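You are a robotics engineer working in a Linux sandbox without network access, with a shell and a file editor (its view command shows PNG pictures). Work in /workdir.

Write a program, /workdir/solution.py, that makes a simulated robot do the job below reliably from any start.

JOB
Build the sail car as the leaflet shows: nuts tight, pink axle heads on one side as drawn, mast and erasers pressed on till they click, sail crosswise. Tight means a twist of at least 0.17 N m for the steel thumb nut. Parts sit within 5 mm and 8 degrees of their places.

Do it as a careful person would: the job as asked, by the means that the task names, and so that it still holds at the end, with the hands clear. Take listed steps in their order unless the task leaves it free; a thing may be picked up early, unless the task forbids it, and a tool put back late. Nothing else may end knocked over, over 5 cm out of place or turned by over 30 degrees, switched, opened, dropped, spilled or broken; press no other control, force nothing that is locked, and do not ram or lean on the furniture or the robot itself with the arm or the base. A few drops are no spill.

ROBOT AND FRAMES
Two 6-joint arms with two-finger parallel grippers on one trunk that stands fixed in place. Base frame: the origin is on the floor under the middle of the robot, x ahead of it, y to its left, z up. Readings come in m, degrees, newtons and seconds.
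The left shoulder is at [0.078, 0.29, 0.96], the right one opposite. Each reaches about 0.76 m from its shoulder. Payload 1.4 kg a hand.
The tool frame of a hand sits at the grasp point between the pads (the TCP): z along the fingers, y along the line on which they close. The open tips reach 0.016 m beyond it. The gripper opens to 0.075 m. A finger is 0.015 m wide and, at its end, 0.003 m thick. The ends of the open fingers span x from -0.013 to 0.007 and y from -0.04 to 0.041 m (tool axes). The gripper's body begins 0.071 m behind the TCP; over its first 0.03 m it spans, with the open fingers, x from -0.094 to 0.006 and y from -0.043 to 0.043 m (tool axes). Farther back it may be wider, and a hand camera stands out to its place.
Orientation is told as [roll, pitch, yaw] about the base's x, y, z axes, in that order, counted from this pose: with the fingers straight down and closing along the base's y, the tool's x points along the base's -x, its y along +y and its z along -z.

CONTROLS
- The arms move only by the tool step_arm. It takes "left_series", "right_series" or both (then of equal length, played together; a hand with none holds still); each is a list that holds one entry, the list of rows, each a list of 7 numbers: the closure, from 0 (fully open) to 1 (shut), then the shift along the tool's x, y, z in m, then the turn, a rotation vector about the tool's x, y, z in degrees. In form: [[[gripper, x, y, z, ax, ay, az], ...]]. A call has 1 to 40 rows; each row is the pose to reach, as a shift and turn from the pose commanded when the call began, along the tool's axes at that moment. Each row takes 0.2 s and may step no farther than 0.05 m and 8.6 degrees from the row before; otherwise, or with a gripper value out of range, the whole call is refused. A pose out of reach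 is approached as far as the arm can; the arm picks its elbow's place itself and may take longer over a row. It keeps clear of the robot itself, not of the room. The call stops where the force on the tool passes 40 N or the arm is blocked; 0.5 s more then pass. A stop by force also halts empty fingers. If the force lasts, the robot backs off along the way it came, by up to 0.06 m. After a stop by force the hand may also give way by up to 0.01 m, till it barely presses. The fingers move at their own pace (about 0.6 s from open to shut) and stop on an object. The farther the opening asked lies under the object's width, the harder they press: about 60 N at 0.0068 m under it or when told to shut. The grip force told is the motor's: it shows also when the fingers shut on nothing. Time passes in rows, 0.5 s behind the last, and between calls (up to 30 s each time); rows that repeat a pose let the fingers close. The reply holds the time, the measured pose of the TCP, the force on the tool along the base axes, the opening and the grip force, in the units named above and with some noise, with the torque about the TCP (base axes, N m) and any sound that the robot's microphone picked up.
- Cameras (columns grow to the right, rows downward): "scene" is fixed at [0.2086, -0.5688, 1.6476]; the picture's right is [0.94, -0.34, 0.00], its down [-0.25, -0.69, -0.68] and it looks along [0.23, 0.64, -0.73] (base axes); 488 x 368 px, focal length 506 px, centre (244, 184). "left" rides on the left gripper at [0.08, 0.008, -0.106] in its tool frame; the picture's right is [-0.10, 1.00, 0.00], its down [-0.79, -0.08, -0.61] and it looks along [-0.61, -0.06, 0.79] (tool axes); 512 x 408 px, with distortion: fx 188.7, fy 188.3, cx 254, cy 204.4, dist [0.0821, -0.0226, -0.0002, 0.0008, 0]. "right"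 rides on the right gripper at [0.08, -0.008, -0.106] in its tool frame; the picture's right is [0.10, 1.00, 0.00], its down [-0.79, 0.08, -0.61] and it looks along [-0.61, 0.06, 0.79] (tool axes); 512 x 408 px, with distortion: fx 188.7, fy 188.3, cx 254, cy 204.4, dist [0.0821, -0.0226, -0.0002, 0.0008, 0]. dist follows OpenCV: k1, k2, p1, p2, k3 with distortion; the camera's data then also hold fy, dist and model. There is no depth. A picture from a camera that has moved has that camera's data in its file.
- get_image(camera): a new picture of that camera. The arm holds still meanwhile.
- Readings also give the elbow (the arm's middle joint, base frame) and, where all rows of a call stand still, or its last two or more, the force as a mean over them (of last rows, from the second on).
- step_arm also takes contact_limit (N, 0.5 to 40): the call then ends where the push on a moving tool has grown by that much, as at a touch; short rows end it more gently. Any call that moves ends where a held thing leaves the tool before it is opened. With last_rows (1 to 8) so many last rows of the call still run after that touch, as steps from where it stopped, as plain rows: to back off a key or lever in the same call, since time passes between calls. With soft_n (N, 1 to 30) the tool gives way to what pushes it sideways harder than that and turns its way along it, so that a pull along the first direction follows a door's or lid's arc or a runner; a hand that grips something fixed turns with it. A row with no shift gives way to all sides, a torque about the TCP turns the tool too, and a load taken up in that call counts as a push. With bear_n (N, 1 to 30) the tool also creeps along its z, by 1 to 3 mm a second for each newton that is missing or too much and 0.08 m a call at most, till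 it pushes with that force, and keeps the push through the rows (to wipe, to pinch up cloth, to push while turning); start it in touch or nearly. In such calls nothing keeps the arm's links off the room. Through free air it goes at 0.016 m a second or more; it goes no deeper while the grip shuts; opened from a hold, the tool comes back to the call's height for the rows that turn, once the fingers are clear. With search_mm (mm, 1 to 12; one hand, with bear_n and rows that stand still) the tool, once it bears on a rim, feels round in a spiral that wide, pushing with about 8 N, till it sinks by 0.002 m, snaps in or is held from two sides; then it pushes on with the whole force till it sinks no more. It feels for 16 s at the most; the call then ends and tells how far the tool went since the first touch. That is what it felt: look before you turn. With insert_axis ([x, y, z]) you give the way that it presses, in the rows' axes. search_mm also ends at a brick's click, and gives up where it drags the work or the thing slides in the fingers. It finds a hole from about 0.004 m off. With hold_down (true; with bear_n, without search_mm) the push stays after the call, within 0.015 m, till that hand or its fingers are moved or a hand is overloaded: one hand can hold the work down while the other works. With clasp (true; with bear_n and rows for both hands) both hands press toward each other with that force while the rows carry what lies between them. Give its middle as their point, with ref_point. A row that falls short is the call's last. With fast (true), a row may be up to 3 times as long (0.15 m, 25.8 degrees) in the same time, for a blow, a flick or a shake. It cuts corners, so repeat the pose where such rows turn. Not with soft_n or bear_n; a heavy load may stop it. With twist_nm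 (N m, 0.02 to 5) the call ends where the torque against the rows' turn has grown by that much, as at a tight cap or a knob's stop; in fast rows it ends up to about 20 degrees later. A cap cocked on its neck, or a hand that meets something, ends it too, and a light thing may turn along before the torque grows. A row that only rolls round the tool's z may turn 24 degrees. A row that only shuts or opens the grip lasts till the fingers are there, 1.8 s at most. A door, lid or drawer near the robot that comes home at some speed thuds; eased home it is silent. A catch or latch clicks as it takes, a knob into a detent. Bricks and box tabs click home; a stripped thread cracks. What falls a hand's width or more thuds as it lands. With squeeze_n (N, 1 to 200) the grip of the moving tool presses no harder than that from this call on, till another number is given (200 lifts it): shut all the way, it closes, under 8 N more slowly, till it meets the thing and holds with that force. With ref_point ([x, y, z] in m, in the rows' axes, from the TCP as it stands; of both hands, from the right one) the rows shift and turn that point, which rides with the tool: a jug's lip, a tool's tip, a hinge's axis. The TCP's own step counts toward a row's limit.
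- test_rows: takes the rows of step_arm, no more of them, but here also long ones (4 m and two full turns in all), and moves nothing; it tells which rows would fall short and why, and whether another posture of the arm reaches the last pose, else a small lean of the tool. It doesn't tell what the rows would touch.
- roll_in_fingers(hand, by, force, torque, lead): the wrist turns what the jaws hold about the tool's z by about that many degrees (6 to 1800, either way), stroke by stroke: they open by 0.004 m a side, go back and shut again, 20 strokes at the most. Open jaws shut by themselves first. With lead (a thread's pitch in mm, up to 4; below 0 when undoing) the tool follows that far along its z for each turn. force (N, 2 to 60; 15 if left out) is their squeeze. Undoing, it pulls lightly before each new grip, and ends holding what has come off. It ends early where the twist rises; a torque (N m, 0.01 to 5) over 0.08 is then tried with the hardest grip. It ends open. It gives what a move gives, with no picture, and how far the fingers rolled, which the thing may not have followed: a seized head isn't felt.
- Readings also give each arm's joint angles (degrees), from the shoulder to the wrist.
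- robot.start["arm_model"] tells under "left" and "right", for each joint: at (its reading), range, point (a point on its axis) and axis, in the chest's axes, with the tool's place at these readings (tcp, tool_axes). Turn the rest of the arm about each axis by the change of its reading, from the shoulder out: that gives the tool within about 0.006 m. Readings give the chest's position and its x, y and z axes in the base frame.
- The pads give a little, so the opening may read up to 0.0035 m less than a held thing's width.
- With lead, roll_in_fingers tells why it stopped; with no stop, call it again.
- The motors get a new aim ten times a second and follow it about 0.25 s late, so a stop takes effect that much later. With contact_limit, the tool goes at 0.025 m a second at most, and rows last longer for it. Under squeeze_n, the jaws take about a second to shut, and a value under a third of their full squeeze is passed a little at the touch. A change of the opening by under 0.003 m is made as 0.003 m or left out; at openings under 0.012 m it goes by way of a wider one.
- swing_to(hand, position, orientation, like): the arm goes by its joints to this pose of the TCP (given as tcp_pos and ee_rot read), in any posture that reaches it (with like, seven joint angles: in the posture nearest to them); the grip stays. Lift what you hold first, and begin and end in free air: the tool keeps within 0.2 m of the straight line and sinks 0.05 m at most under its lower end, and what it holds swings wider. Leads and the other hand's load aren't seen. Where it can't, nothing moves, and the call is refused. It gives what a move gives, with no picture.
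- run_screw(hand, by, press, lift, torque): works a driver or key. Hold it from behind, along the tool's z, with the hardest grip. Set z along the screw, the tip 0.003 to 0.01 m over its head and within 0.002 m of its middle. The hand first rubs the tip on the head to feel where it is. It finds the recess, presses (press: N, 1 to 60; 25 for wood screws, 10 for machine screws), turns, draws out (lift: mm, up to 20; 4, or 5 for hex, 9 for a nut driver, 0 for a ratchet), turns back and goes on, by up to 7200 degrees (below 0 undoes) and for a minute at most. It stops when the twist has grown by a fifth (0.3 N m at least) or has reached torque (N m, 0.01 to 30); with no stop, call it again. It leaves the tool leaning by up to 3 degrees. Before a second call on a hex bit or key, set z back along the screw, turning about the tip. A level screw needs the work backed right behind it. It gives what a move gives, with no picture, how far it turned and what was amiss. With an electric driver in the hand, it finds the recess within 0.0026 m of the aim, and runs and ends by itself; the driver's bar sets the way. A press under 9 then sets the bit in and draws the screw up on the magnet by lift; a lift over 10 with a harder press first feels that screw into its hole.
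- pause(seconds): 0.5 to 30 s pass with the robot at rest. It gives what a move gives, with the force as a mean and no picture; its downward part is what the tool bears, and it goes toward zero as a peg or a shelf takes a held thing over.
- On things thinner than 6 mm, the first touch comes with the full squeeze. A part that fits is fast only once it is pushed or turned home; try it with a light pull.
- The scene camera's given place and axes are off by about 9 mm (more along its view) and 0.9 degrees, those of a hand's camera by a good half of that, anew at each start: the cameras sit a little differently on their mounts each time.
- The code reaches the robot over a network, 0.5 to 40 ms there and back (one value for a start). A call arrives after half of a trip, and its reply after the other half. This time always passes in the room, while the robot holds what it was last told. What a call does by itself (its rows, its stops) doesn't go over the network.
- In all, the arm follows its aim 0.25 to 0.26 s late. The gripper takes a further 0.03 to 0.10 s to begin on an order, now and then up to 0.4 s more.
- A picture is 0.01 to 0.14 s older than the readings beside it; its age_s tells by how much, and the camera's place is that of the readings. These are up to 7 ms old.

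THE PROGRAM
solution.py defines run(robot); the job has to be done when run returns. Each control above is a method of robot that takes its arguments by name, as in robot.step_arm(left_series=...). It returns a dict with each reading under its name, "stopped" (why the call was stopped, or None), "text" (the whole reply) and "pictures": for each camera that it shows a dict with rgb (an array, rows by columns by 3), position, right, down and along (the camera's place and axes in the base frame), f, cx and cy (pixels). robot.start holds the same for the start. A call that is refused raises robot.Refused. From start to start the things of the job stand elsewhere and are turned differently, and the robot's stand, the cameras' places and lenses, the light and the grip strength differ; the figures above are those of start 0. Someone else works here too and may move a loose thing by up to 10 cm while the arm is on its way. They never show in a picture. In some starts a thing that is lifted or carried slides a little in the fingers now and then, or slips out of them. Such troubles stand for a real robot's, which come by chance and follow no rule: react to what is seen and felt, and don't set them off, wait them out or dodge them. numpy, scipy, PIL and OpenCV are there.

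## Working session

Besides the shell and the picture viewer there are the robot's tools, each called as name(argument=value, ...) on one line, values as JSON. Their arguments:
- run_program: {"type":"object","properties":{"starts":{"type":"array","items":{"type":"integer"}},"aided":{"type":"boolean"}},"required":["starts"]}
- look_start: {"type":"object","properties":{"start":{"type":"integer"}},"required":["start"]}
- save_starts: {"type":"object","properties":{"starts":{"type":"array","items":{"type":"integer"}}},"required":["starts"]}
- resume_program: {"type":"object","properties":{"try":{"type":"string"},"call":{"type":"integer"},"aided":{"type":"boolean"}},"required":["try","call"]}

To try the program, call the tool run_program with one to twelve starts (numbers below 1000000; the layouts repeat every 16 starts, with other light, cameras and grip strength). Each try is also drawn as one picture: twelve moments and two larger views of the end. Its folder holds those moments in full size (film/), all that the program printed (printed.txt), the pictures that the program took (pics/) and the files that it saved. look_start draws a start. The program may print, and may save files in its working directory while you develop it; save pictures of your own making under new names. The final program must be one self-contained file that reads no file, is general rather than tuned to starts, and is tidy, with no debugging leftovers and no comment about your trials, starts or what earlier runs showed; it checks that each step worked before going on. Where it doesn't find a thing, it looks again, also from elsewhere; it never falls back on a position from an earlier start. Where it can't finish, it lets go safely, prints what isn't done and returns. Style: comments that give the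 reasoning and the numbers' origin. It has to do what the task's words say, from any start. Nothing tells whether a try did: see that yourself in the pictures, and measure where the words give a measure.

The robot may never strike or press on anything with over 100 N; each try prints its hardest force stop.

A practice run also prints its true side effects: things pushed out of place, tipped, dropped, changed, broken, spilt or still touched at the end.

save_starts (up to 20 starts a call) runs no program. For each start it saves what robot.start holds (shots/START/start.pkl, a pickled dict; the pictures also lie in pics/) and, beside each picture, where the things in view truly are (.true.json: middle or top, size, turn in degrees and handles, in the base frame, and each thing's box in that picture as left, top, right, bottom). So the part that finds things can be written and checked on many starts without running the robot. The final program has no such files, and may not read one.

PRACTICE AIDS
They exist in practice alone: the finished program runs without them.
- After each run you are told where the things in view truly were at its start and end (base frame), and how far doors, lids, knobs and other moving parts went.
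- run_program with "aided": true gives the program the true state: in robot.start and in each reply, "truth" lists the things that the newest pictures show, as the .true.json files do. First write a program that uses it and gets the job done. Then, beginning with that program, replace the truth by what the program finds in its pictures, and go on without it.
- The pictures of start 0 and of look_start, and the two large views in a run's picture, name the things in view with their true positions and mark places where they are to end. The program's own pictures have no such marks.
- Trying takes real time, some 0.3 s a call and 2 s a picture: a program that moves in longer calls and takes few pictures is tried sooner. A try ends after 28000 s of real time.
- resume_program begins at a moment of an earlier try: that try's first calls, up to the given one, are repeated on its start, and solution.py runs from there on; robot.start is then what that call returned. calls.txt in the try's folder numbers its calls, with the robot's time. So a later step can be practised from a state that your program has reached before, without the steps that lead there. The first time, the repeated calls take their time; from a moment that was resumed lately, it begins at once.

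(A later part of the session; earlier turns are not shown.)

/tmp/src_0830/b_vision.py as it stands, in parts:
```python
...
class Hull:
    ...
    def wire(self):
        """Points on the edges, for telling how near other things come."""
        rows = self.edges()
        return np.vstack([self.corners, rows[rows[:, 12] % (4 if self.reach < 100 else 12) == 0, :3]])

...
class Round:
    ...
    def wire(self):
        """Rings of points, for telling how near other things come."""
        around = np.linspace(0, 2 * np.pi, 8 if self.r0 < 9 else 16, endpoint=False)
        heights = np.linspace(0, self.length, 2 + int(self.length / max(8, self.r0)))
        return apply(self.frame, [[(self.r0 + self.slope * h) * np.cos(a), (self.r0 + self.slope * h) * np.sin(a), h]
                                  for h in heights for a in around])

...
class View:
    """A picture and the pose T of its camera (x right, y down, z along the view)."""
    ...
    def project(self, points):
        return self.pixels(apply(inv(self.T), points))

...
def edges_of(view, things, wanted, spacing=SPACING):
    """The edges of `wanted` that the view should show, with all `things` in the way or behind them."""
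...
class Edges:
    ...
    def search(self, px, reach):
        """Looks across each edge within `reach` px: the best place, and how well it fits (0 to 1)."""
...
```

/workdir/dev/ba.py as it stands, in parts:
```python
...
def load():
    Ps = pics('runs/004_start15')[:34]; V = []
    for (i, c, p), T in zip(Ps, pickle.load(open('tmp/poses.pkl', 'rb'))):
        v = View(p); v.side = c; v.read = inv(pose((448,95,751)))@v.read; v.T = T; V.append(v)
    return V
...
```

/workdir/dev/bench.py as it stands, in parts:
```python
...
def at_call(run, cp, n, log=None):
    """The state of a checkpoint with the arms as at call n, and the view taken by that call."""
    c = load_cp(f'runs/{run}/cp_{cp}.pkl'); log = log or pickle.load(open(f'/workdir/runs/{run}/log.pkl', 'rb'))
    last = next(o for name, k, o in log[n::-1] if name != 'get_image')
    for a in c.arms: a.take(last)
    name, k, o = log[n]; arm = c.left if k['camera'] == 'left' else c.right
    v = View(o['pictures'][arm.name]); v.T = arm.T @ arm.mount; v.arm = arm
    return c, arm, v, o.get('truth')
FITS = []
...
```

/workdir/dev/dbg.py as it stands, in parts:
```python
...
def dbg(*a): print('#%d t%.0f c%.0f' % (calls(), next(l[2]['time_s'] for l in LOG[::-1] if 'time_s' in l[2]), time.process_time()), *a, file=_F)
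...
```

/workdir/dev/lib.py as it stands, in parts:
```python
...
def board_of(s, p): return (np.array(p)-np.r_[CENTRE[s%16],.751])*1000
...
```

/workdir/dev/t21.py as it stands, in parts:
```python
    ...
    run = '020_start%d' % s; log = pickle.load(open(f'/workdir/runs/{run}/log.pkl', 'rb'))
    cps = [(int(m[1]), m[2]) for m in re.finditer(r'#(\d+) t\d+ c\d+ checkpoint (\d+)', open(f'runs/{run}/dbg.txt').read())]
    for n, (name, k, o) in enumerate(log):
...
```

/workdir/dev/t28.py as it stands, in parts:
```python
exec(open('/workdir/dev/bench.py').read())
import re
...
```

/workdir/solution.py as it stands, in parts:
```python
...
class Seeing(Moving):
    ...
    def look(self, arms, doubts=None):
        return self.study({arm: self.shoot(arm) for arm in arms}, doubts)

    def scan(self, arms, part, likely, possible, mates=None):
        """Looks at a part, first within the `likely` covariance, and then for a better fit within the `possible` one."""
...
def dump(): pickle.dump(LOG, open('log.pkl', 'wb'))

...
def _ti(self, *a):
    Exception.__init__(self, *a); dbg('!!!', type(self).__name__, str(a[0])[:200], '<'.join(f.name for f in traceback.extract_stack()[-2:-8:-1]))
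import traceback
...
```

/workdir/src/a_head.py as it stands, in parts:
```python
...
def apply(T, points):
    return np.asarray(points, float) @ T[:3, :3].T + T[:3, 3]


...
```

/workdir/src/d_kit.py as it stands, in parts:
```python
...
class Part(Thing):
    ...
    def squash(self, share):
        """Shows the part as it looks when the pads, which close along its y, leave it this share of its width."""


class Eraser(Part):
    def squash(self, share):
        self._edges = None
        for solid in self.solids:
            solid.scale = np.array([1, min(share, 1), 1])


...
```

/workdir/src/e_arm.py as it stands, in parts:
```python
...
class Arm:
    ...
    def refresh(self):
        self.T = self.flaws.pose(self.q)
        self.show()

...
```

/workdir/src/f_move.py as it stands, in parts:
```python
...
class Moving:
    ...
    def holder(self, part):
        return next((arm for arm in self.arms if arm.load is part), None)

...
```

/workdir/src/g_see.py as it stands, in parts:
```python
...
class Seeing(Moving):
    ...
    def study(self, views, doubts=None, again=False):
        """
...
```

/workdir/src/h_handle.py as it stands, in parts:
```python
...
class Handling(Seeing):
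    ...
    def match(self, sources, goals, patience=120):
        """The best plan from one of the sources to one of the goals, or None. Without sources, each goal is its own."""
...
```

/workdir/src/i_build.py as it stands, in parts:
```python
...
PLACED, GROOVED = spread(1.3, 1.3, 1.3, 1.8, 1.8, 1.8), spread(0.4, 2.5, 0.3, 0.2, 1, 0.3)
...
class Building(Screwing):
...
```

```bash
cd /workdir; cat > dev/estat.py <<'E'
import re,sys,glob,collections,numpy as np
rows=collections.defaultdict(list)
for f in sorted(glob.glob('runs/%s*/dbg.txt'%sys.argv[1])):
    held={}; want=None
    for l in open(f):
        m=re.search(r'TAKE (.*) (left|right) cost',l)
        if m: want=(m[2],m[1])
        m=re.search(r'grip (left|right) ([\d.]+)',l)
        if m:
            if float(m[2])==0:
                if want and want[0]==m[1]: held[m[1]]=want[1]; want=None
            else: held.pop(m[1],None)
        if re.match(r'#\d+ t\d+ c\d+ L\d+',l):
            head=l.split('|')[0]; both=' l ' in head and ' r ' in head
            for p in l.split('|')[1:]:
                m=re.match(r' (.*?) ([\d.]+)/([\d.]+) t([\d.]+).*E\[(.*)\]',p)
                if m and float(m[3])>0:
                    rows[m[1],m[1] in held.values(),both].append((np.array(m[5].split(),float),float(m[2]),f.split('/')[1][-2:],l.split()[3]))
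for k,v in sorted(rows.items()):
    E=np.array([a[0] for a in v]); n=np.linalg.norm(E,axis=1)
    print('%-12s %-5s %-5s n%3d mean %s sd %s share %.2f(min %.2f) big:'%(k[0],'held' if k[1] else '', 'both' if k[2] else '',len(v),E.mean(0).round(1),E.std(0).round(1),np.mean([a[1] for a in v]),min(a[1] for a in v)),' '.join('%s%s%s'%(a[2],a[3],a[0].astype(int)) for a,m in zip(v,n) if m>=3.4 and a[2]!='52')[:260])
E
python dev/estat.py 021
```

```text
axle                     n 70 mean [-0.5 -0.9  0.3] sd [1.6 1.6 1.5] share 0.65(min 0.11) big: 48L75[-1 -5  0] 53L64[-9  6  9] 53L68[-9  5  9]
axle         held        n 22 mean [ 1.1  0.7 -1.2] sd [3.3 2.2 2.4] share 0.71(min 0.47) big: 48L54[ 7  0 -4] 50L56[ 6  0 -5] 53L59[ 6  0 -4] 53L73[-3  5  2] 53L74[-3  5  2] 53L76[-3  5  1] 53L78[-3  5  1] 54L48[ 6  0 -6] 54L55[ 7  0 -4] 62L47[ 1 -2 -4] 63L53[ 4 -1 -4]
axle         held  both  n 20 mean [ 1.6  0.1 -0.6] sd [2.1 1.3 1.4] share 0.78(min 0.56) big: 48L58[ 6  3 -3] 53L63[ 7  3 -4] 54L51[ 3  1 -2] 54L57[ 4  1 -2] 63L56[ 3 -1 -2]
chassis                  n 50 mean [ 0.5 -0.1  0. ] sd [0.5 0.2 0. ] share 0.68(min 0.11) big: 
deck                     n 21 mean [0.1 0.  0. ] sd [0.3 0.  0.2] share 0.78(min 0.54) big: 
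deck         held        n 10 mean [ 0.   0.1 -0.3] sd [0.6 0.3 0.5] share 0.79(min 0.69) big: 
hub eraser               n 35 mean [-0.6  4.1  2. ] sd [ 2.6 17.2  7.9] share 0.72(min 0.09) big: 49L94[-15  74  33] 54L80[-4 74 35]
hub eraser   held        n 26 mean [ 0.1 -1.4  0.1] sd [0.8 1.6 1.5] share 0.53(min 0.15) big: 48L82[ 1  1 -4] 48L83[ 0 -6  1] 48L84[ 0 -6  2] 49L71[ 3 -2 -2] 54L66[ 0 -2  4]
mast                     n 18 mean [-0.2 -0.1  0. ] sd [0.4 0.6 0. ] share 0.83(min 0.66) big: 
mast               both  n  5 mean [-0.2 -0.2  0. ] sd [0.4 0.7 0. ] share 0.83(min 0.74) big: 
mast         held        n  4 mean [-0.5  0.5 -0.5] sd [0.5 0.5 0.5] share 0.78(min 0.59) big: 
mast eraser              n 23 mean [-0.3  0.1  0.2] sd [0.8 0.7 0.4] share 0.80(min 0.61) big: 
mast eraser  held        n 10 mean [-0.3 -0.2  0.1] sd [1.1 1.  1.3] share 0.58(min 0.45) big: 57L26[-3 -1  2]
mast eraser  held  both  n  2 mean [-0.5 -0.5  0. ] sd [0.5 0.5 0. ] share 0.59(min 0.56) big: 
nut                      n106 mean [ 0.1 -0.1  0. ] sd [0.8 0.9 0.8] share 0.80(min 0.57) big: 
nut          held        n 38 mean [ 0.7 -0.6  0.9] sd [1.3 1.4 3.6] share 0.76(min 0.44) big: 
sail                     n 16 mean [ 0.1 -0.6  0.2] sd [0.4 0.6 0.5] share 0.84(min 0.61) big: 
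sail         held        n  2 mean [ 0.  -1.   0.5] sd [1.  0.  0.5] share 0.90(min 0.89) big: 
sail         held  both  n  3 mean [-1. -1.  0.] sd [0.  0.8 0. ] share 0.82(min 0.67) big: 
wheel                    n 96 mean [-0.  -0.   0.5] sd [1.1 0.4 0.9] share 0.67(min 0.43) big: 53L66[-2  0 -3]
wheel        held        n 37 mean [ 0.4 -0.1 -1.1] sd [0.8 0.4 1.2] share 0.58(min 0.35) big: 48L30[ 0  0 -4] 56L30[ 1  0 -4]
wheel        held  both  n 17 mean [0.6 0.4 0.1] sd [1.1 0.8 0.9] share 0.67(min 0.20) big: 
```

```bash
cd /workdir; cat > /tmp/b4.py <<'E'
exec(open('/workdir/dev/bench.py').read())
import re
def crop(v, pts, size=440, margin=10, wire=None):
    px=v.project(pts); lo,hi=px.min(0)-margin,px.max(0)+margin; z=size/(hi-lo).max()
    im=cv2.warpAffine(v.rgb,np.array([[z,0,-z*lo[0]],[0,z,-z*lo[1]]]),(size,size),flags=cv2.INTER_CUBIC).clip(0,255).astype(np.uint8)
    if wire is not None:
        for p in v.project(wire): cv2.circle(im,tuple(np.rint((p-lo)*z).astype(int)),1,(255,0,0),-1)
    return im[...,::-1]
ims=[]
for run,cp,n,k in (('021_start53',9,311,1),('021_start56',8,None,0),('021_start57',8,None,0),('021_start49',11,485,1),('021_start50',10,395,0),('021_start62',11,387,1)):
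    if n is None:
        t=open(f'runs/{run}/dbg.txt').read(); t=t[t.index('STEP 9'):]; n=int(re.search(r'#(\d+) \S+ \S+ L\d+',t)[1])
    c,arm,v,tr=at_call(run,cp,n)
    a=c.axles[k]; c.study({arm:v},{a:GROOVED}); fit=FITS[-1]
    w=apply(a.T,a.wire[a.wire[:,2]<20]); e=edges_of(v,fit.things,[a],2)
    ims.append(crop(v,w,440,8,e.points))
cv2.imwrite('/tmp/v.png',np.vstack([np.hstack(ims[:3]),np.hstack(ims[3:])]))
E
timeout 200 python /tmp/b4.py
```

```text
(no output)
```

View /tmp/v.png

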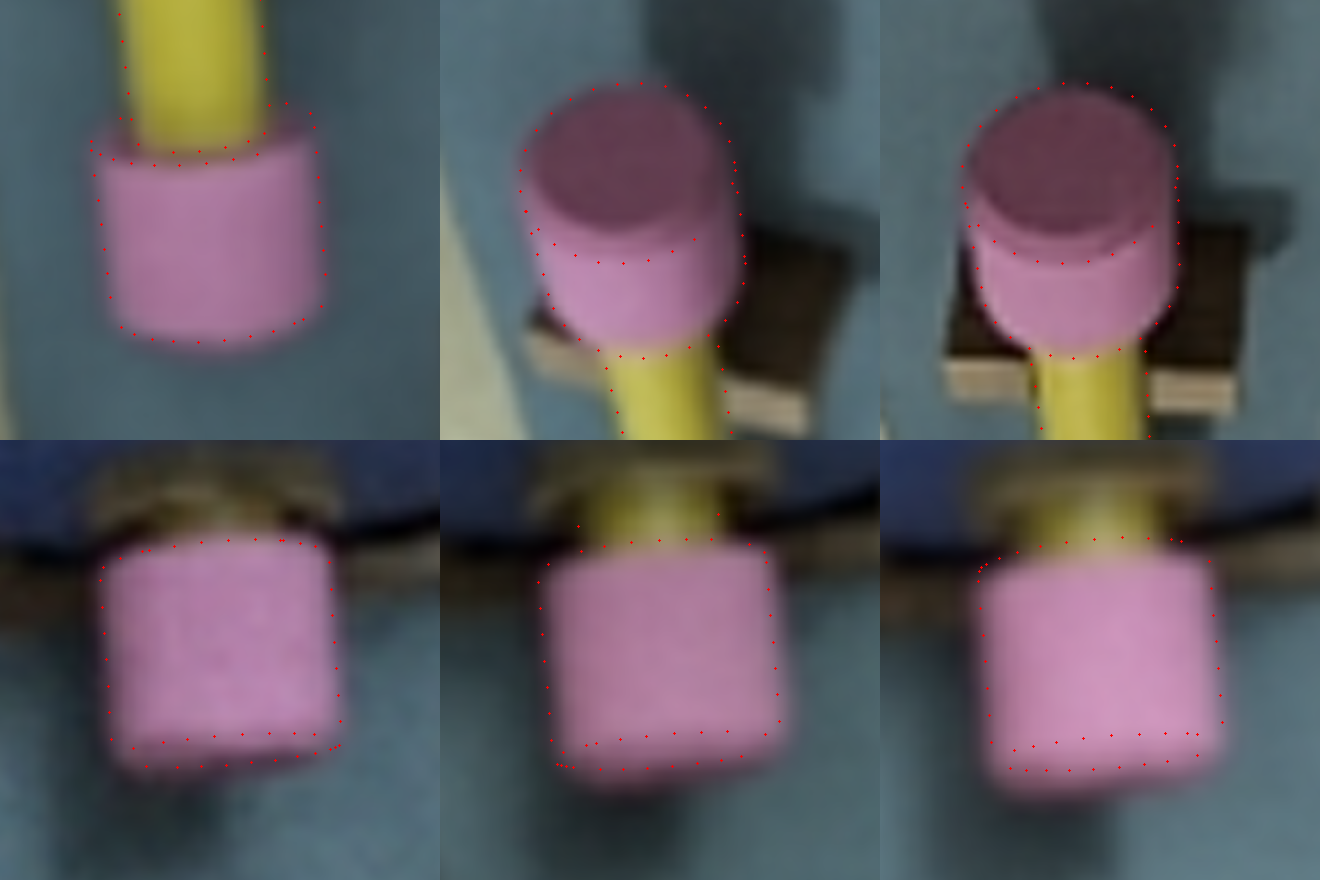

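```bash
cd /workdir; cat dev/rec.py; cat mk.sh; sed -n 1,221p src/e_arm.py; python - <<'E'
import json
for t in json.load(open('shots/0/pics/000_scene.true.json'))['things']: print(t['name'],t.get('size'),end=' | ')
E
```

```text
import time, pickle, os, sys
np.set_printoptions(precision=2, suppress=True, linewidth=170)
LOG = []
class Rec:
    def __init__(s, robot): s.r = robot; s.start = robot.start; s.Refused = robot.Refused; LOG.append(('start', {}, robot.start))
    def __getattr__(s, n):
        f = getattr(s.r, n)
        def g(**k):
            o = f(**k); LOG.append((n, k, o)); return o
        return g
def dump(): pickle.dump(LOG, open('log.pkl', 'wb'))
#!/bin/bash
# usage: mk.sh [dev files...]  -> solution.py
cd /workdir; cat src/[a-i]_*.py dev/rec.py dev/dbg.py "$@" > solution.py; python -m py_compile solution.py


# ---------------------------------------------------------------------------------------------
# An arm: where its hand truly is, and how it has to be told to get somewhere.
# ---------------------------------------------------------------------------------------------

STIFFNESS = np.array([80.0, 80, 80, 10, 10, 10])        # N m a radian that a joint trails its aim
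FRICTION = np.array([0.17, 0.3, 0.17, 0.27, 0.27, 0.24])    # degrees that a moving joint trails for friction
PARKED = np.array([0.0, 0, 100, 75, 90, 0])             # folded up in front of its shoulder, clear of the kit


class Trouble(Exception):
    """Something has gone otherwise than planned."""


class NoWay(Trouble):
    """No clear way was found; nothing has moved."""


class Slip(Trouble):
    """What the pads held has slid between them, or out."""


class Flaws:
    """
    The readings miss the hand by some mm and degrees. Nearly all of that comes from the joints' zeros, their
    sag under the arm's weight, the board's place and the camera's mount. These 24 numbers are fitted to the
    places that the camera has found for the hand. What is left over is passed on to postures near by.
    """
    PRIOR = np.r_[[2.5] * 6, 0.01, 0.2, 0.3, 0.8, 0.8, 0.5, 20, 20, 4, 0.3, 0.3, 2, 0.5, 0.5, 0.5, 0.2, 0.2, 0.2] ** 2
    NEAR, ANEW = spread(0.7, 0.7, 0.7, 0.12, 0.12, 0.12), spread(0.25, 0.25, 0.25, 0.05, 0.05, 0.05)

    def __init__(self, side, chest):
        self.side, self.chest, self.x, self.fixes = side, chest, np.zeros(24), []
        self.postures, self.weights = np.zeros((0, 6)), np.zeros((0, 6))
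        self.slopes, self.inverse = np.zeros((0, 24)), np.zeros((0, 0))

    @property
    def base(self):
        """The chest's pose in the board's frame."""
        return nudge(self.x[12:18]) @ self.chest

    def weight(self, q):
        """The torques, in N m, of about a kilogram each at the elbow, the wrist and the gripper."""
        points, axes, T = chain(q, self.side)
        levers = np.array([points[2], points[3], apply(T, (-40, 0, -130))])[:, None] - points
        return -0.00981 * (np.cross(axes, levers)[..., 2] * (np.arange(6) < [[2], [3], [6]])).sum(0)

    def bent(self, q):
        return q + self.x[:6] + self.x[6:12] * self.weight(q)

    def likeness(self, q):
        return np.exp(-0.5 * (((q - self.postures) / [15, 15, 20, 25, 25, 40]) ** 2).sum(1))

    def tip(self, q):
        return nudge(self.x[18:] + self.NEAR @ (self.likeness(q) @ self.weights))

    def pose(self, q):
        """The tool's true pose at these readings."""
        return self.base @ chain(self.bent(q), self.side)[2] @ self.tip(q)

    def joints(self, T):
        """The readings at which the tool truly has this pose."""
        q = solve_joints(inv(self.base) @ T, self.side)[0]
        for _ in range(2):
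            q = q + solve_joints(inv(self.base) @ T @ inv(self.tip(q)), self.side)[0] - self.bent(q)
        return q

    def many_joints(self, T):
        """The same, roughly, for many poses; and the reach that is left to the arm as it is told."""
        q, spare = solve_joints(inv(self.base) @ T, self.side)
        typical = np.array([0.0, 40, 80, 40, 90, 0])
        q = q + typical - self.bent(typical)
        told = (UPPER + FORE) * (1 - np.cos(np.radians(np.maximum(q[..., 2] - BEND, 0)) / 2))
        return q, np.minimum(spare, told)

    def slope(self, q):
        """The tool's pose without the part passed on, and how it goes with each of the 24 numbers."""
        bent = self.bent(q)
        flange = chain(bent, self.side)[2]
        T = self.base @ flange @ nudge(self.x[18:])
        J = block_diag(flange[:3, :3].T, flange[:3, :3].T) @ jacobian(bent, self.side)
        board = block_diag(T[:3, :3].T, T[:3, :3].T)
        board[:3, 3:] = T[:3, :3].T @ np.radians(np.cross(np.eye(3), T[:3, 3])).T
        return T, np.c_[J, J * self.weight(q), board, np.eye(6)]

    def learn(self, q, T, doubt):
        self.fixes = self.fixes[-44:] + [(q, T, doubt)]
        self.postures = np.array([fix[0] for fix in self.fixes])
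        rest = np.kron([self.likeness(q) for q in self.postures], self.NEAR)
        rest += block_diag(*[fix[2] + self.ANEW for fix in self.fixes])
        for _ in range(3 if len(self.fixes) < 4 else 1):
            poses, slopes = zip(*[self.slope(q) for q in self.postures])
            self.slopes = np.vstack(slopes)
            misses = np.concatenate([offset(T, fix[1]) for T, fix in zip(poses, self.fixes)])
            self.inverse = np.linalg.inv(self.slopes * self.PRIOR @ self.slopes.T + rest)
            weights = self.inverse @ (misses + self.slopes @ self.x)
            self.x, self.weights = self.PRIOR * (weights @ self.slopes), weights.reshape(-1, 6)

    def doubt(self, q):
        """The covariance of pose(q), in the tool's frame."""
        slope = self.slope(q)[1]
        shared = slope * self.PRIOR @ self.slopes.T + np.kron(self.likeness(q), self.NEAR)
        return slope * self.PRIOR @ slope.T + self.NEAR + self.ANEW - shared @ self.inverse @ shared.T


class Arm:
    """
    q: the joints as read. aim: as last told. T: the tool's true pose. load, hold, width: the part in the hand,
    its pose in the tool and its width between the pads. engaged: it sits on or in its mate, and can be let go.
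    shunned: the postures in which the present step has gone wrong. cast: its camera's colour cast.
    """

    def __init__(self, name, start):
        self.name, self.side = name, 1 if name == 'left' else -1
        self.chest = pose(1000 * np.asarray(start['chest position']), np.array(start['chest axes']).T)
        self.flaws = Flaws(self.side, self.chest)
        self.palm, self.fingers = make_palm(self.side), [make_finger(-1), make_finger(1)]
        self.links = [make_link(FORE, 34), make_link(WRIST - 10, 36), make_link(0, 38)]
        self.hand = [self.palm] + self.fingers
        self.load, self.hold, self.width, self.engaged, self.shunned = None, None, 0, False, []
        self.take(start)
        self.aim, self.droop, self.opening, self.cast = self.q, np.zeros(6), FULL_GAP, np.zeros(3)
        self.mount = inv(self.read) @ View(start['pictures'][name]).T

    def take(self, reply):
        R = Rotation.from_euler('xyz', reply[self.name + '_ee_rot'], degrees=True).as_matrix() @ DOWN
        self.read = pose(1000 * np.asarray(reply[self.name + '_tcp_pos']), R)
        self.q = solve_joints(inv(self.chest) @ self.read, self.side)[0]
        self.gap = 1000 * reply[self.name + '_finger_gap']
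        self.refresh()

    def refresh(self):
        self.T = self.flaws.pose(self.q)
        self.show()

    def show(self, q=None, T=None, gap=None):
        """Puts the arm's model, with its load, in a posture (by default the present one) and returns its things."""
        if q is None:
            q, T = self.q, self.T
        points, _, flange = chain(self.flaws.bent(q), self.side)
        base = self.flaws.base
        points, T = apply(base, points), base @ flange if T is None else T
        self.palm.T = T
        for finger, outward in zip(self.fingers, (-1, 1)):
            finger.T = T @ pose(outward * (self.gap if gap is None else gap) / 2 * Y)
        for link, a, b in zip(self.links, points[2:], points[3:]):
            link.T = along(a, b - a)
        if self.load:
            self.load.T = T @ self.hold
        return self.things

    @property
    def things(self):
        return self.hand + self.links + ([self.load] if self.load else [])

    def rows(self, aims):
        """step_arm's rows for a series of joint aims."""
        origin, closure = chain(self.aim, self.side)[2], float(np.clip(1 - self.opening / FULL_GAP, 0, 1))
        steps = [offset(origin, chain(q, self.side)[2]) for q in aims]
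        return [[closure, *map(float, step[:3] / 1000), *map(float, step[3:])] for step in steps]

    def paced(self, corners, pace=45.0, degrees=8.0):
        """Joint aims, a row apart, through the corners; a row goes `pace` mm or so many degrees at the most."""
        corners = np.array(corners)
        fine = np.vstack([corners[:1]] + [np.linspace(a, b, 2 + int(np.abs(b - a).max() / 3))[1:]
                                          for a, b in zip(corners, corners[1:])])
        poses = [chain(q, self.side)[2] for q in fine]
        steps = np.array([offset(A, B) for A, B in zip(poses, poses[1:])])
        lengths = np.maximum(np.linalg.norm(steps[:, :3], axis=1) / pace, np.linalg.norm(steps[:, 3:], axis=1) / degrees)
        way = np.r_[0, np.cumsum(lengths + 1e-9)]
        # A soft arm swings, so the speed builds up and dies down over two rows.
        for n in itertools.count(1):
            speed = np.minimum(1, np.minimum(np.arange(1, n + 1), np.arange(n, 0, -1)) / 2.5)
            if speed.sum() >= way[-1]:
                at = np.cumsum(speed) / speed.sum() * way[-1]
                return list(np.array([np.interp(at, way, column) for column in fine.T]).T)

    def strain(self, q, force, at):
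        """By how many degrees the joints' aims must lead, for a point `at` of the tool to push with this force."""
        J = jacobian(self.flaws.bent(q), self.side, at)[:3]
        return np.degrees(np.degrees(J.T @ (self.flaws.base[:3, :3].T @ force)) / 1000 / STIFFNESS)

    def give(self, q, way, point):
        """For one posture or many: by how many mm the tool's aim must lead for each newton of a push along `way` at the point."""
        (points, axes, tcp, _), base = skeleton(q, self.side), self.flaws.base
        torques = np.cross(axes, apply(inv(base), point) - points) @ (way @ base[:3, :3]) / 1000
        return np.linalg.norm(np.einsum('j...,j...i,j->...i', torques, np.cross(axes, tcp - points), 1 / STIFFNESS), axis=-1)

    def unease(self, T):
        """For many tool poses: how awkward each is (infinite out of reach), and the joints."""
        q, spare = self.flaws.many_joints(T)
        margin = np.minimum(q - LOWEST, HIGHEST - q).min(-1)
        cost = (np.maximum(45 - spare, 0) / 20) ** 2 + (np.maximum(20 - margin, 0) / 10) ** 2
        cost += ((q[..., 4] - 90) / 70) ** 2 + (q[..., 5] / 150) ** 2
        for posture in self.shunned:
            cost += 3 * np.exp(-(((q - posture) / [8, 8, 12, 15, 15, 25]) ** 2).sum(-1))
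        # A nearly straight arm sticks: it needs 10 mm to spare, which bends the elbow by 22 degrees.
        return np.where((spare > 10) & (margin > 4), cost, np.inf), q

    def calibrate(self, views):
        """Finds the camera's place on the hand from the outline of the open fingers."""
        points, runs = [], []
        for finger, corners in OUTLINE:
            corners = (np.array(corners) + finger * FULL_GAP / 2 * Y) * [1, self.side, 1]
            for a, b in zip(corners, corners[1:]):
                for share in np.linspace(0.08, 0.92, 4 + int(np.linalg.norm(b - a) / 2)):
                    points.append(a + share * (b - a))
                    runs.append(unit(b - a))
        points, runs = apply(inv(self.mount), points), np.array(runs) @ self.mount[:3, :3]
        run = views[0].pixels(points + 0.1 * runs) - views[0].pixels(points)
        dark_to_light = np.tile(weigh(np.full(3, 0.9)), (len(points), 1))
        sets = [Edges(view, points, self.side * unit(run[:, ::-1] * [-1, 1]), dark_to_light, np.ones(len(points)))
                for view in views]
        doubt = spread(3.5, 3.5, 5.5, 0.35, 0.35, 0.35)     # as the task gives it: 5 mm and half a degree
        start = guess(sets, lambda shifts, turns: [v.pixels((points - shifts[:, None]) @ turns) for v in views], doubt)
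        x, _, hits = settle(lambda x: [v.pixels(apply(inv(nudge(x)), points)) for v in views], sets,
                            np.linalg.inv(doubt), (4, 3, 2, 1.5), start)
        if hits.mean() > 0.6:
            self.mount = self.mount @ nudge(x)
        return hits.mean() > 0.6
yellow axle pencil [0.017, 0.017, 0.16] | blue car wheel [0.051, 0.051, 0.022] | blue car wheel [0.051, 0.051, 0.022] | yellow axle pencil [0.017, 0.017, 0.16] | blue car wheel [0.051, 0.051, 0.022] | blue car wheel [0.051, 0.051, 0.022] | green car deck [0.056, 0.16, 0.008] | striped card sail [0.091, 0.015, 0.075] | white hub eraser [0.016, 0.016, 0.037] | white hub eraser [0.016, 0.016, 0.037] | steel thumb nut [0.024, 0.024, 0.014] | steel thumb nut [0.024, 0.024, 0.014] | purple mast pencil [0.016, 0.016, 0.162] | orange mast eraser [0.016, 0.016, 0.037] | car chassis [0.07, 0.205, 0.038] | sail car kit board [0.7, 0.3, 0.037] | 
```

```bash
cd /workdir; mkdir -p bench; cp solution.py bench/sol021.py; cat > dev/replay.py <<'E'
"""Replays a run with the program that made it, and saves the state before each first study of a look. usage: replay.py sol run..."""
import sys, os, pickle, copy, numpy as np
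sol, runs = sys.argv[1], sys.argv[2:]
for run in runs:
    log = pickle.load(open('/workdir/runs/%s/log.pkl' % run, 'rb'))
    os.makedirs('/tmp/rp/' + run, exist_ok=True); os.chdir('/tmp/rp/' + run)
    G = {'__name__': 'sol'}; exec(compile(open('/workdir/' + sol).read(), sol, 'exec'), G); G['SAVE'] = False; G['dump'] = lambda: None
    class End(BaseException): pass
    class R:
        class Refused(Exception): pass
        start = log[0][2]; i = 0
        def __getattr__(s, n):
            def f(**k):
                s.i += 1
                if s.i >= len(log) or log[s.i][0] != n: raise End()
                return log[s.i][2]
            return f
    r, out = R(), []
    S = G['Seeing']; study = S.study; scan = S.scan; wide = [None]
    def scanning(c, arms, part, likely, possible, mates=None):
        wide[0] = (c.parts.index(part), possible); return scan(c, arms, part, likely, possible, mates)
    def saving(c, views, doubts=None, again=False):
        if not again:
            things = c.parts + [c.chassis]
            import traceback
            out.append(pickle.loads(pickle.dumps(dict(n=G['_N'][0] + 1, call=r.i, chassis=c.chassis.T, wide=wide[0], by=[f.name for f in traceback.extract_stack()[::-1] if f.name not in ('g', 'saving', 'scanning', 'look', 'scan')][:3],
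                parts=[dict({k: getattr(p, k) for k in G['_PART']}, scale=getattr(p.solids[0], 'scale', np.ones(3))[1]) for p in c.parts],
                arms=[dict({k: getattr(a, k, None) for k in G['_ARM'] + ('gap', 'read')}, flaws=dict(a.flaws.__dict__), load=c.parts.index(a.load) if a.load else None) for a in c.arms],
                doubts=[(things.index(t), d) for t, d in (doubts or {}).items()],
                views={a.name: (r.i - len(views) + 1 + j) for j, a in enumerate(views)}))))
            wide[0] = None
        return study(c, views, doubts, again)
    S.study, S.scan = saving, scanning
    try: G['run'](r)
    except End: print(run, 'diverged at', r.i, 'of', len(log))
    pics = {i: (log[i][2]['pictures'][n], log[i][2].get('truth')) for st in out for n, i in st['views'].items()}
    pickle.dump((log[0][2], out, pics), open('/workdir/bench/%s.pkl' % run, 'wb')); print(run, len(out), 'looks', r.i, len(log))
E
export OMP_NUM_THREADS=1 OPENBLAS_NUM_THREADS=1
(timeout 560 python dev/replay.py bench/sol021.py 021_start{48,49,50,52,53,54} > /tmp/r1.txt 2>&1 & timeout 560 python dev/replay.py bench/sol021.py 021_start{56,57,62,63,61,59} > /tmp/r2.txt 2>&1; wait); grep -v "^At \|^Not\|^While\|^The" /tmp/r1.txt /tmp/r2.txt | cut -c1-200
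```

```text
/tmp/r1.txt:021_start48 70 looks 606 607
/tmp/r1.txt:021_start49 66 looks 527 528
/tmp/r1.txt:021_start50 55 looks 429 430
/tmp/r1.txt:021_start52 37 looks 237 238
/tmp/r1.txt:021_start53 53 looks 409 410
/tmp/r1.txt:021_start54 62 looks 419 420
```

```bash
cd /workdir; export OMP_NUM_THREADS=1 OPENBLAS_NUM_THREADS=1; cat /tmp/r2.txt | head; ls -la bench; sed -i 's/len(log))$/len(log), flush=True)/' dev/replay.py; (timeout 400 python dev/replay.py bench/sol021.py 021_start59 > /tmp/r1.txt 2>&1 & timeout 400 python dev/replay.py bench/sol021.py $(for s in 56 57 62 63 61; do [ -f bench/021_start$s.pkl ] || echo 021_start$s; done) > /tmp/r2.txt 2>&1; wait); ls bench; tail -2 runs/021_start{59,61}/dbg.txt | cut -c1-100
```

```text
total 579408
drwxr-xr-x  2 agent agent     4096 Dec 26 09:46 .
drwxr-xr-x 11 agent agent     4096 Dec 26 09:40 ..
-rw-r--r--  1 agent agent 73651967 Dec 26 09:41 021_start48.pkl
-rw-r--r--  1 agent agent 65407317 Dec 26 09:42 021_start49.pkl
-rw-r--r--  1 agent agent 53449131 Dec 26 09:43 021_start50.pkl
-rw-r--r--  1 agent agent 29115700 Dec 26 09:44 021_start52.pkl
-rw-r--r--  1 agent agent 46674775 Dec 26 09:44 021_start53.pkl
-rw-r--r--  1 agent agent 62909274 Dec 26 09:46 021_start54.pkl
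-rw-r--r--  1 agent agent 68719389 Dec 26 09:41 021_start56.pkl
-rw-r--r--  1 agent agent 72799157 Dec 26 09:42 021_start57.pkl
-rw-r--r--  1 agent agent 56145785 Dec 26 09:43 021_start62.pkl
-rw-r--r--  1 agent agent 64261022 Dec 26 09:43 021_start63.pkl
-rw-r--r--  1 agent agent   147089 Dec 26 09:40 sol021.py
021_start48.pkl
021_start49.pkl
021_start50.pkl
021_start52.pkl
021_start53.pkl
021_start54.pkl
021_start56.pkl
021_start57.pkl
021_start62.pkl
021_start63.pkl
sol021.pytail: option used in invalid context -- 2
```

```bash
cd /workdir; export OMP_NUM_THREADS=1 OPENBLAS_NUM_THREADS=1; sed -i 's/if s.i >= len(log) or/if s.i >= min(len(log), int(os.environ.get("MAXC", 9999))) or/' dev/replay.py
(MAXC=60 timeout 300 python dev/replay.py bench/sol021.py 021_start59 & MAXC=45 timeout 300 python dev/replay.py bench/sol021.py 021_start61; wait) | cut -c1-100
cat > dev/looks.py <<'E'
"""The bench of saved looks: `for L in looks(runs): c, views, doubts = L.setup()`."""
exec(open('/workdir/dev/bench.py').read())
_TN = {'hub eraser': 'hub', 'mast eraser': 'orange', 'sail': 'card', 'mast': 'mast pencil'}
class Look:
    def __init__(s, run, start, st, pics): s.run, s.start, s.st, s.pics, s.n, s.by = run, start, st, pics, st['n'], st['by']; s.no = int(run.split('start')[1])
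    def names(s): return [(NAMES + ['chassis'])[i] for i, d in s.st['doubts']]
    def held(s): return [NAMES[a['load']] for a in s.st['arms'] if a['load'] is not None and a['load'] in [i for i, d in s.st['doubts']]]
    def setup(s):
        st = copy.deepcopy(s.st)
        class R:
            class Refused(Exception): pass
            start = s.start
        if not _C: _C.append(Building(R()))
        c = _C[0]; c.chassis.T = st['chassis']
        for p, d in zip(c.parts, st['parts']): p.squash(d.pop('scale')); p.__dict__.update(d)
        for a, d in zip(c.arms, st['arms']):
            a.flaws.__dict__.update(d.pop('flaws')); n = d.pop('load'); a.__dict__.update(d); a.load = None if n is None else c.parts[n]; a.refresh()
        views = {}
        for a in c.arms:
            if a.name in st['views']:
                v = View(s.pics[st['views'][a.name]][0]); v.T, v.arm = a.T @ a.mount, a; views[a] = v
        things = c.parts + [c.chassis]
        return c, views, {things[i]: d for i, d in st['doubts']}
    def truth(s, t):
        return [u for i in s.st['views'].values() for u in s.pics[i][1] or [] if _TN.get(t.name, t.name) in u['name']]
    def err(s, t):
        ds = [t.centre - board_of(s.no, u['centre']) for u in s.truth(t)]
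        return min(ds, key=np.linalg.norm) if ds else np.full(3, np.nan)
    def redo(s):
        """Runs the present code's look or scan on it."""
        c, views, doubts = s.setup(); del FITS[:]
        c.shoot = lambda arm: views[arm]
        if s.st['wide']:
            part = c.parts[s.st['wide'][0]]
            seen = c.scan(list(views), part, doubts[part], s.st['wide'][1], {t: d for t, d in doubts.items() if t is not part})
        else: seen = c.look(list(views), doubts)
        return c, views, doubts, seen
_C = []
NAMES = ['deck'] + ['nut'] * 2 + ['wheel'] * 4 + ['axle'] * 2 + ['hub eraser'] * 2 + ['mast', 'sail', 'mast eraser']
def looks(runs):
    for run in runs:
        start, states, pics = pickle.load(open('/workdir/bench/%s.pkl' % run, 'rb'))
        for st in states: yield Look(run, start, st, pics)
def one(no, n, run='021'): return next(L for L in looks(['%s_start%d' % (run, no)]) if L.n == n)
ALL = ['021_start%d' % s for s in (48, 49, 50, 52, 53, 54, 56, 57, 62, 63)]
E
cat > dev/lb.py <<'E'
"""usage: lb.py tag half filter: reruns the saved looks and stores errors."""
exec(open('/workdir/dev/looks.py').read())
tag, half, want = sys.argv[1], int(sys.argv[2]), eval('lambda L: ' + (sys.argv[3] if len(sys.argv) > 3 else 'True'))
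out = []
for L in looks(ALL[half::2]):
    if want(L):
        t0 = time.process_time(); c, views, doubts, seen = L.redo()
        out.append(dict(no=L.no, n=L.n, by=L.by[0], cpu=time.process_time() - t0, arms=[seen[a] for a in views], parts=[(t.name, bool(c.holder(t)), len(views) > 1, seen[t], L.err(t)) for t in doubts],
                        lost=[p.name for p, d in zip(c.parts, L.st['parts']) if d['known'] and not p.known]))
pickle.dump(out, open('/tmp/lb_%s_%d.pkl' % (tag, half), 'wb'))
E
cat > dev/lbs.py <<'E'
import pickle, sys, collections, numpy as np
out = sum([pickle.load(open('/tmp/lb_%s_%d.pkl' % (sys.argv[1], h), 'rb')) for h in (0, 1)], [])
rows = collections.defaultdict(list)
for o in out:
    for name, held, both, seen, E in o['parts']:
        if not np.isnan(E[0]) and np.linalg.norm(E) < 30: rows[name, held, both].append((E, seen, '%dL%d' % (o['no'], o['n'])))
for k, v in sorted(rows.items()):
    s = [a for a in v if a[1]]; E = np.array([a[0] for a in s]); n = np.linalg.norm(E, axis=1)
    print('%-11s %-4s %-4s n%3d mean %s rms %.2f share %.2f' % (k[0], 'held' * k[1], 'both' * k[2], len(v), E.mean(0).round(1), np.sqrt((n ** 2).mean()), np.mean([a[1] for a in s])),
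          'big:', ' '.join('%s(%.0f)' % (a[2], m) for a, m in zip(s, n) if m >= 3.4)[:150], *(['unseen:'] + [a[2] + '(%.0f)' % np.linalg.norm(a[0]) for a in v if not a[1]] if len(s) < len(v) else []))
A = np.array([a for o in out for a in o['arms']]); print('arm shares', np.percentile(A, [1, 5, 25, 50, 75]).round(2), 'cpu %.2f' % np.mean([o['cpu'] for o in out]), 'lost', [(o['no'], o['n'], o['lost']) for o in out if o['lost']])
print('low:', ' '.join('%dL%d %.2f' % (o['no'], o['n'], min(o['arms'])) for o in out if min(o['arms']) < 0.55))
E
cat > dev/lb.sh <<'E'
cd /workdir; export OMP_NUM_THREADS=1 OPENBLAS_NUM_THREADS=1
(timeout 550 python dev/lb.py $1 0 "${2:-True}" & timeout 550 python dev/lb.py $1 1 "${2:-True}"; wait); python dev/lbs.py $1
E
time bash dev/lb.sh base
```

```text
At the deck: stopped in row 6 (right hand): the held thing left the tool; the commanded pose is now 
021_start59 diverged at 60 of 193
021_start59 21 looks 60 193
021_start61 diverged at 45 of 301
021_start61 16 looks 45 301
axle                  n 69 mean [-0.5 -0.9  0.4] rms 2.94 share 0.68 big: 48L74(5) 53L64(14) 53L68(14) 54L74(3) unseen: 50L75(2) 62L72(3) 49L84(1) 54L63(1)
axle        held      n 23 mean [ 1.1  0.6 -1.2] rms 4.85 share 0.71 big: 48L54(8) 50L56(8) 53L59(7) 53L72(6) 53L74(6) 53L76(6) 53L78(6) 62L47(4) 54L48(8) 54L55(8) 63L53(6) unseen: 53L70(19)
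axle        held both n 18 mean [ 1.4  0.1 -0.6] rms 3.43 share 0.79 big: 48L57(8) 53L62(9) 54L51(4) 54L57(4) 63L56(4)
chassis               n 64 mean [ 0.4 -0.2  0.2] rms 0.69 share 0.69 big:  unseen: 48L54(1) 48L62(1) 50L56(1) 50L63(0) 53L59(0) 56L60(0) 62L47(1) 62L54(1) 49L61(0) 54L48(1) 54L55(1) 57L54(1) 63L46(0) 63L53(1)
deck                  n 20 mean [ 0.2 -0.   0.2] rms 0.52 share 0.79 big: 
deck        held      n 10 mean [ 0.1  0.  -0.3] rms 0.70 share 0.79 big: 
hub eraser            n 33 mean [ 0.  -0.1  0.3] rms 0.68 share 0.76 big: 
hub eraser  held      n 20 mean [ 0.  -1.5  0.2] rms 2.72 share 0.55 big: 48L82(6) 48L84(6) 54L65(5)
mast                  n 18 mean [-0.2  0.   0.3] rms 0.95 share 0.83 big: 
mast             both n  5 mean [-0.2 -0.2  0.4] rms 1.05 share 0.83 big: 
mast        held      n  4 mean [-0.5  0.7 -0.4] rms 1.29 share 0.78 big: 
mast eraser           n 22 mean [-0.4 -0.   0.3] rms 1.08 share 0.81 big: 
mast eraser held      n 12 mean [-0.4 -0.3 -0.1] rms 1.91 share 0.58 big: 57L26(4) unseen: 56L99(3) 57L92(1)
mast eraser held both n  2 mean [-0.4 -0.8 -0.1] rms 1.27 share 0.59 big: 
nut                   n106 mean [ 0.  -0.1  0.1] rms 1.48 share 0.80 big: 52L24(9) 52L26(5) 52L30(6) 52L31(5) 52L38(3)
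nut         held      n 35 mean [ 0.6 -0.5  0.8] rms 4.00 share 0.78 big: 52L28(5) 52L33(6) 52L35(6) 52L40(4) 52L42(6) 52L44(7) 52L46(6) 52L48(6) 52L50(8) 52L52(12)
sail                  n 16 mean [ 0.  -0.6  0.3] rms 1.14 share 0.84 big: 
sail        held      n  5 mean [-0.1 -1.1  0.3] rms 1.50 share 0.90 big:  unseen: 48L96(1) 57L84(2) 63L83(1)
sail        held both n  3 mean [-0.9 -0.8  0.1] rms 1.65 share 0.82 big: 
wheel                 n 95 mean [0.1 0.1 0.3] rms 1.37 share 0.68 big: 53L66(4)
wheel            both n 18 mean [0.6 0.4 0.1] rms 1.59 share 0.69 big:  unseen: 50L67(2)
wheel       held      n 37 mean [ 0.4 -0.  -1.1] rms 1.90 share 0.59 big: 48L30(4) 56L30(4) 62L42(4)
arm shares [0.57 0.65 0.74 0.8  0.84] cpu 0.23 lost []
low: 48L98 0.00 56L101 0.00 52L21 0.48 57L86 0.00 63L57 0.51
real	1m10.962s
user	2m18.141s
sys	0m0.853s
```

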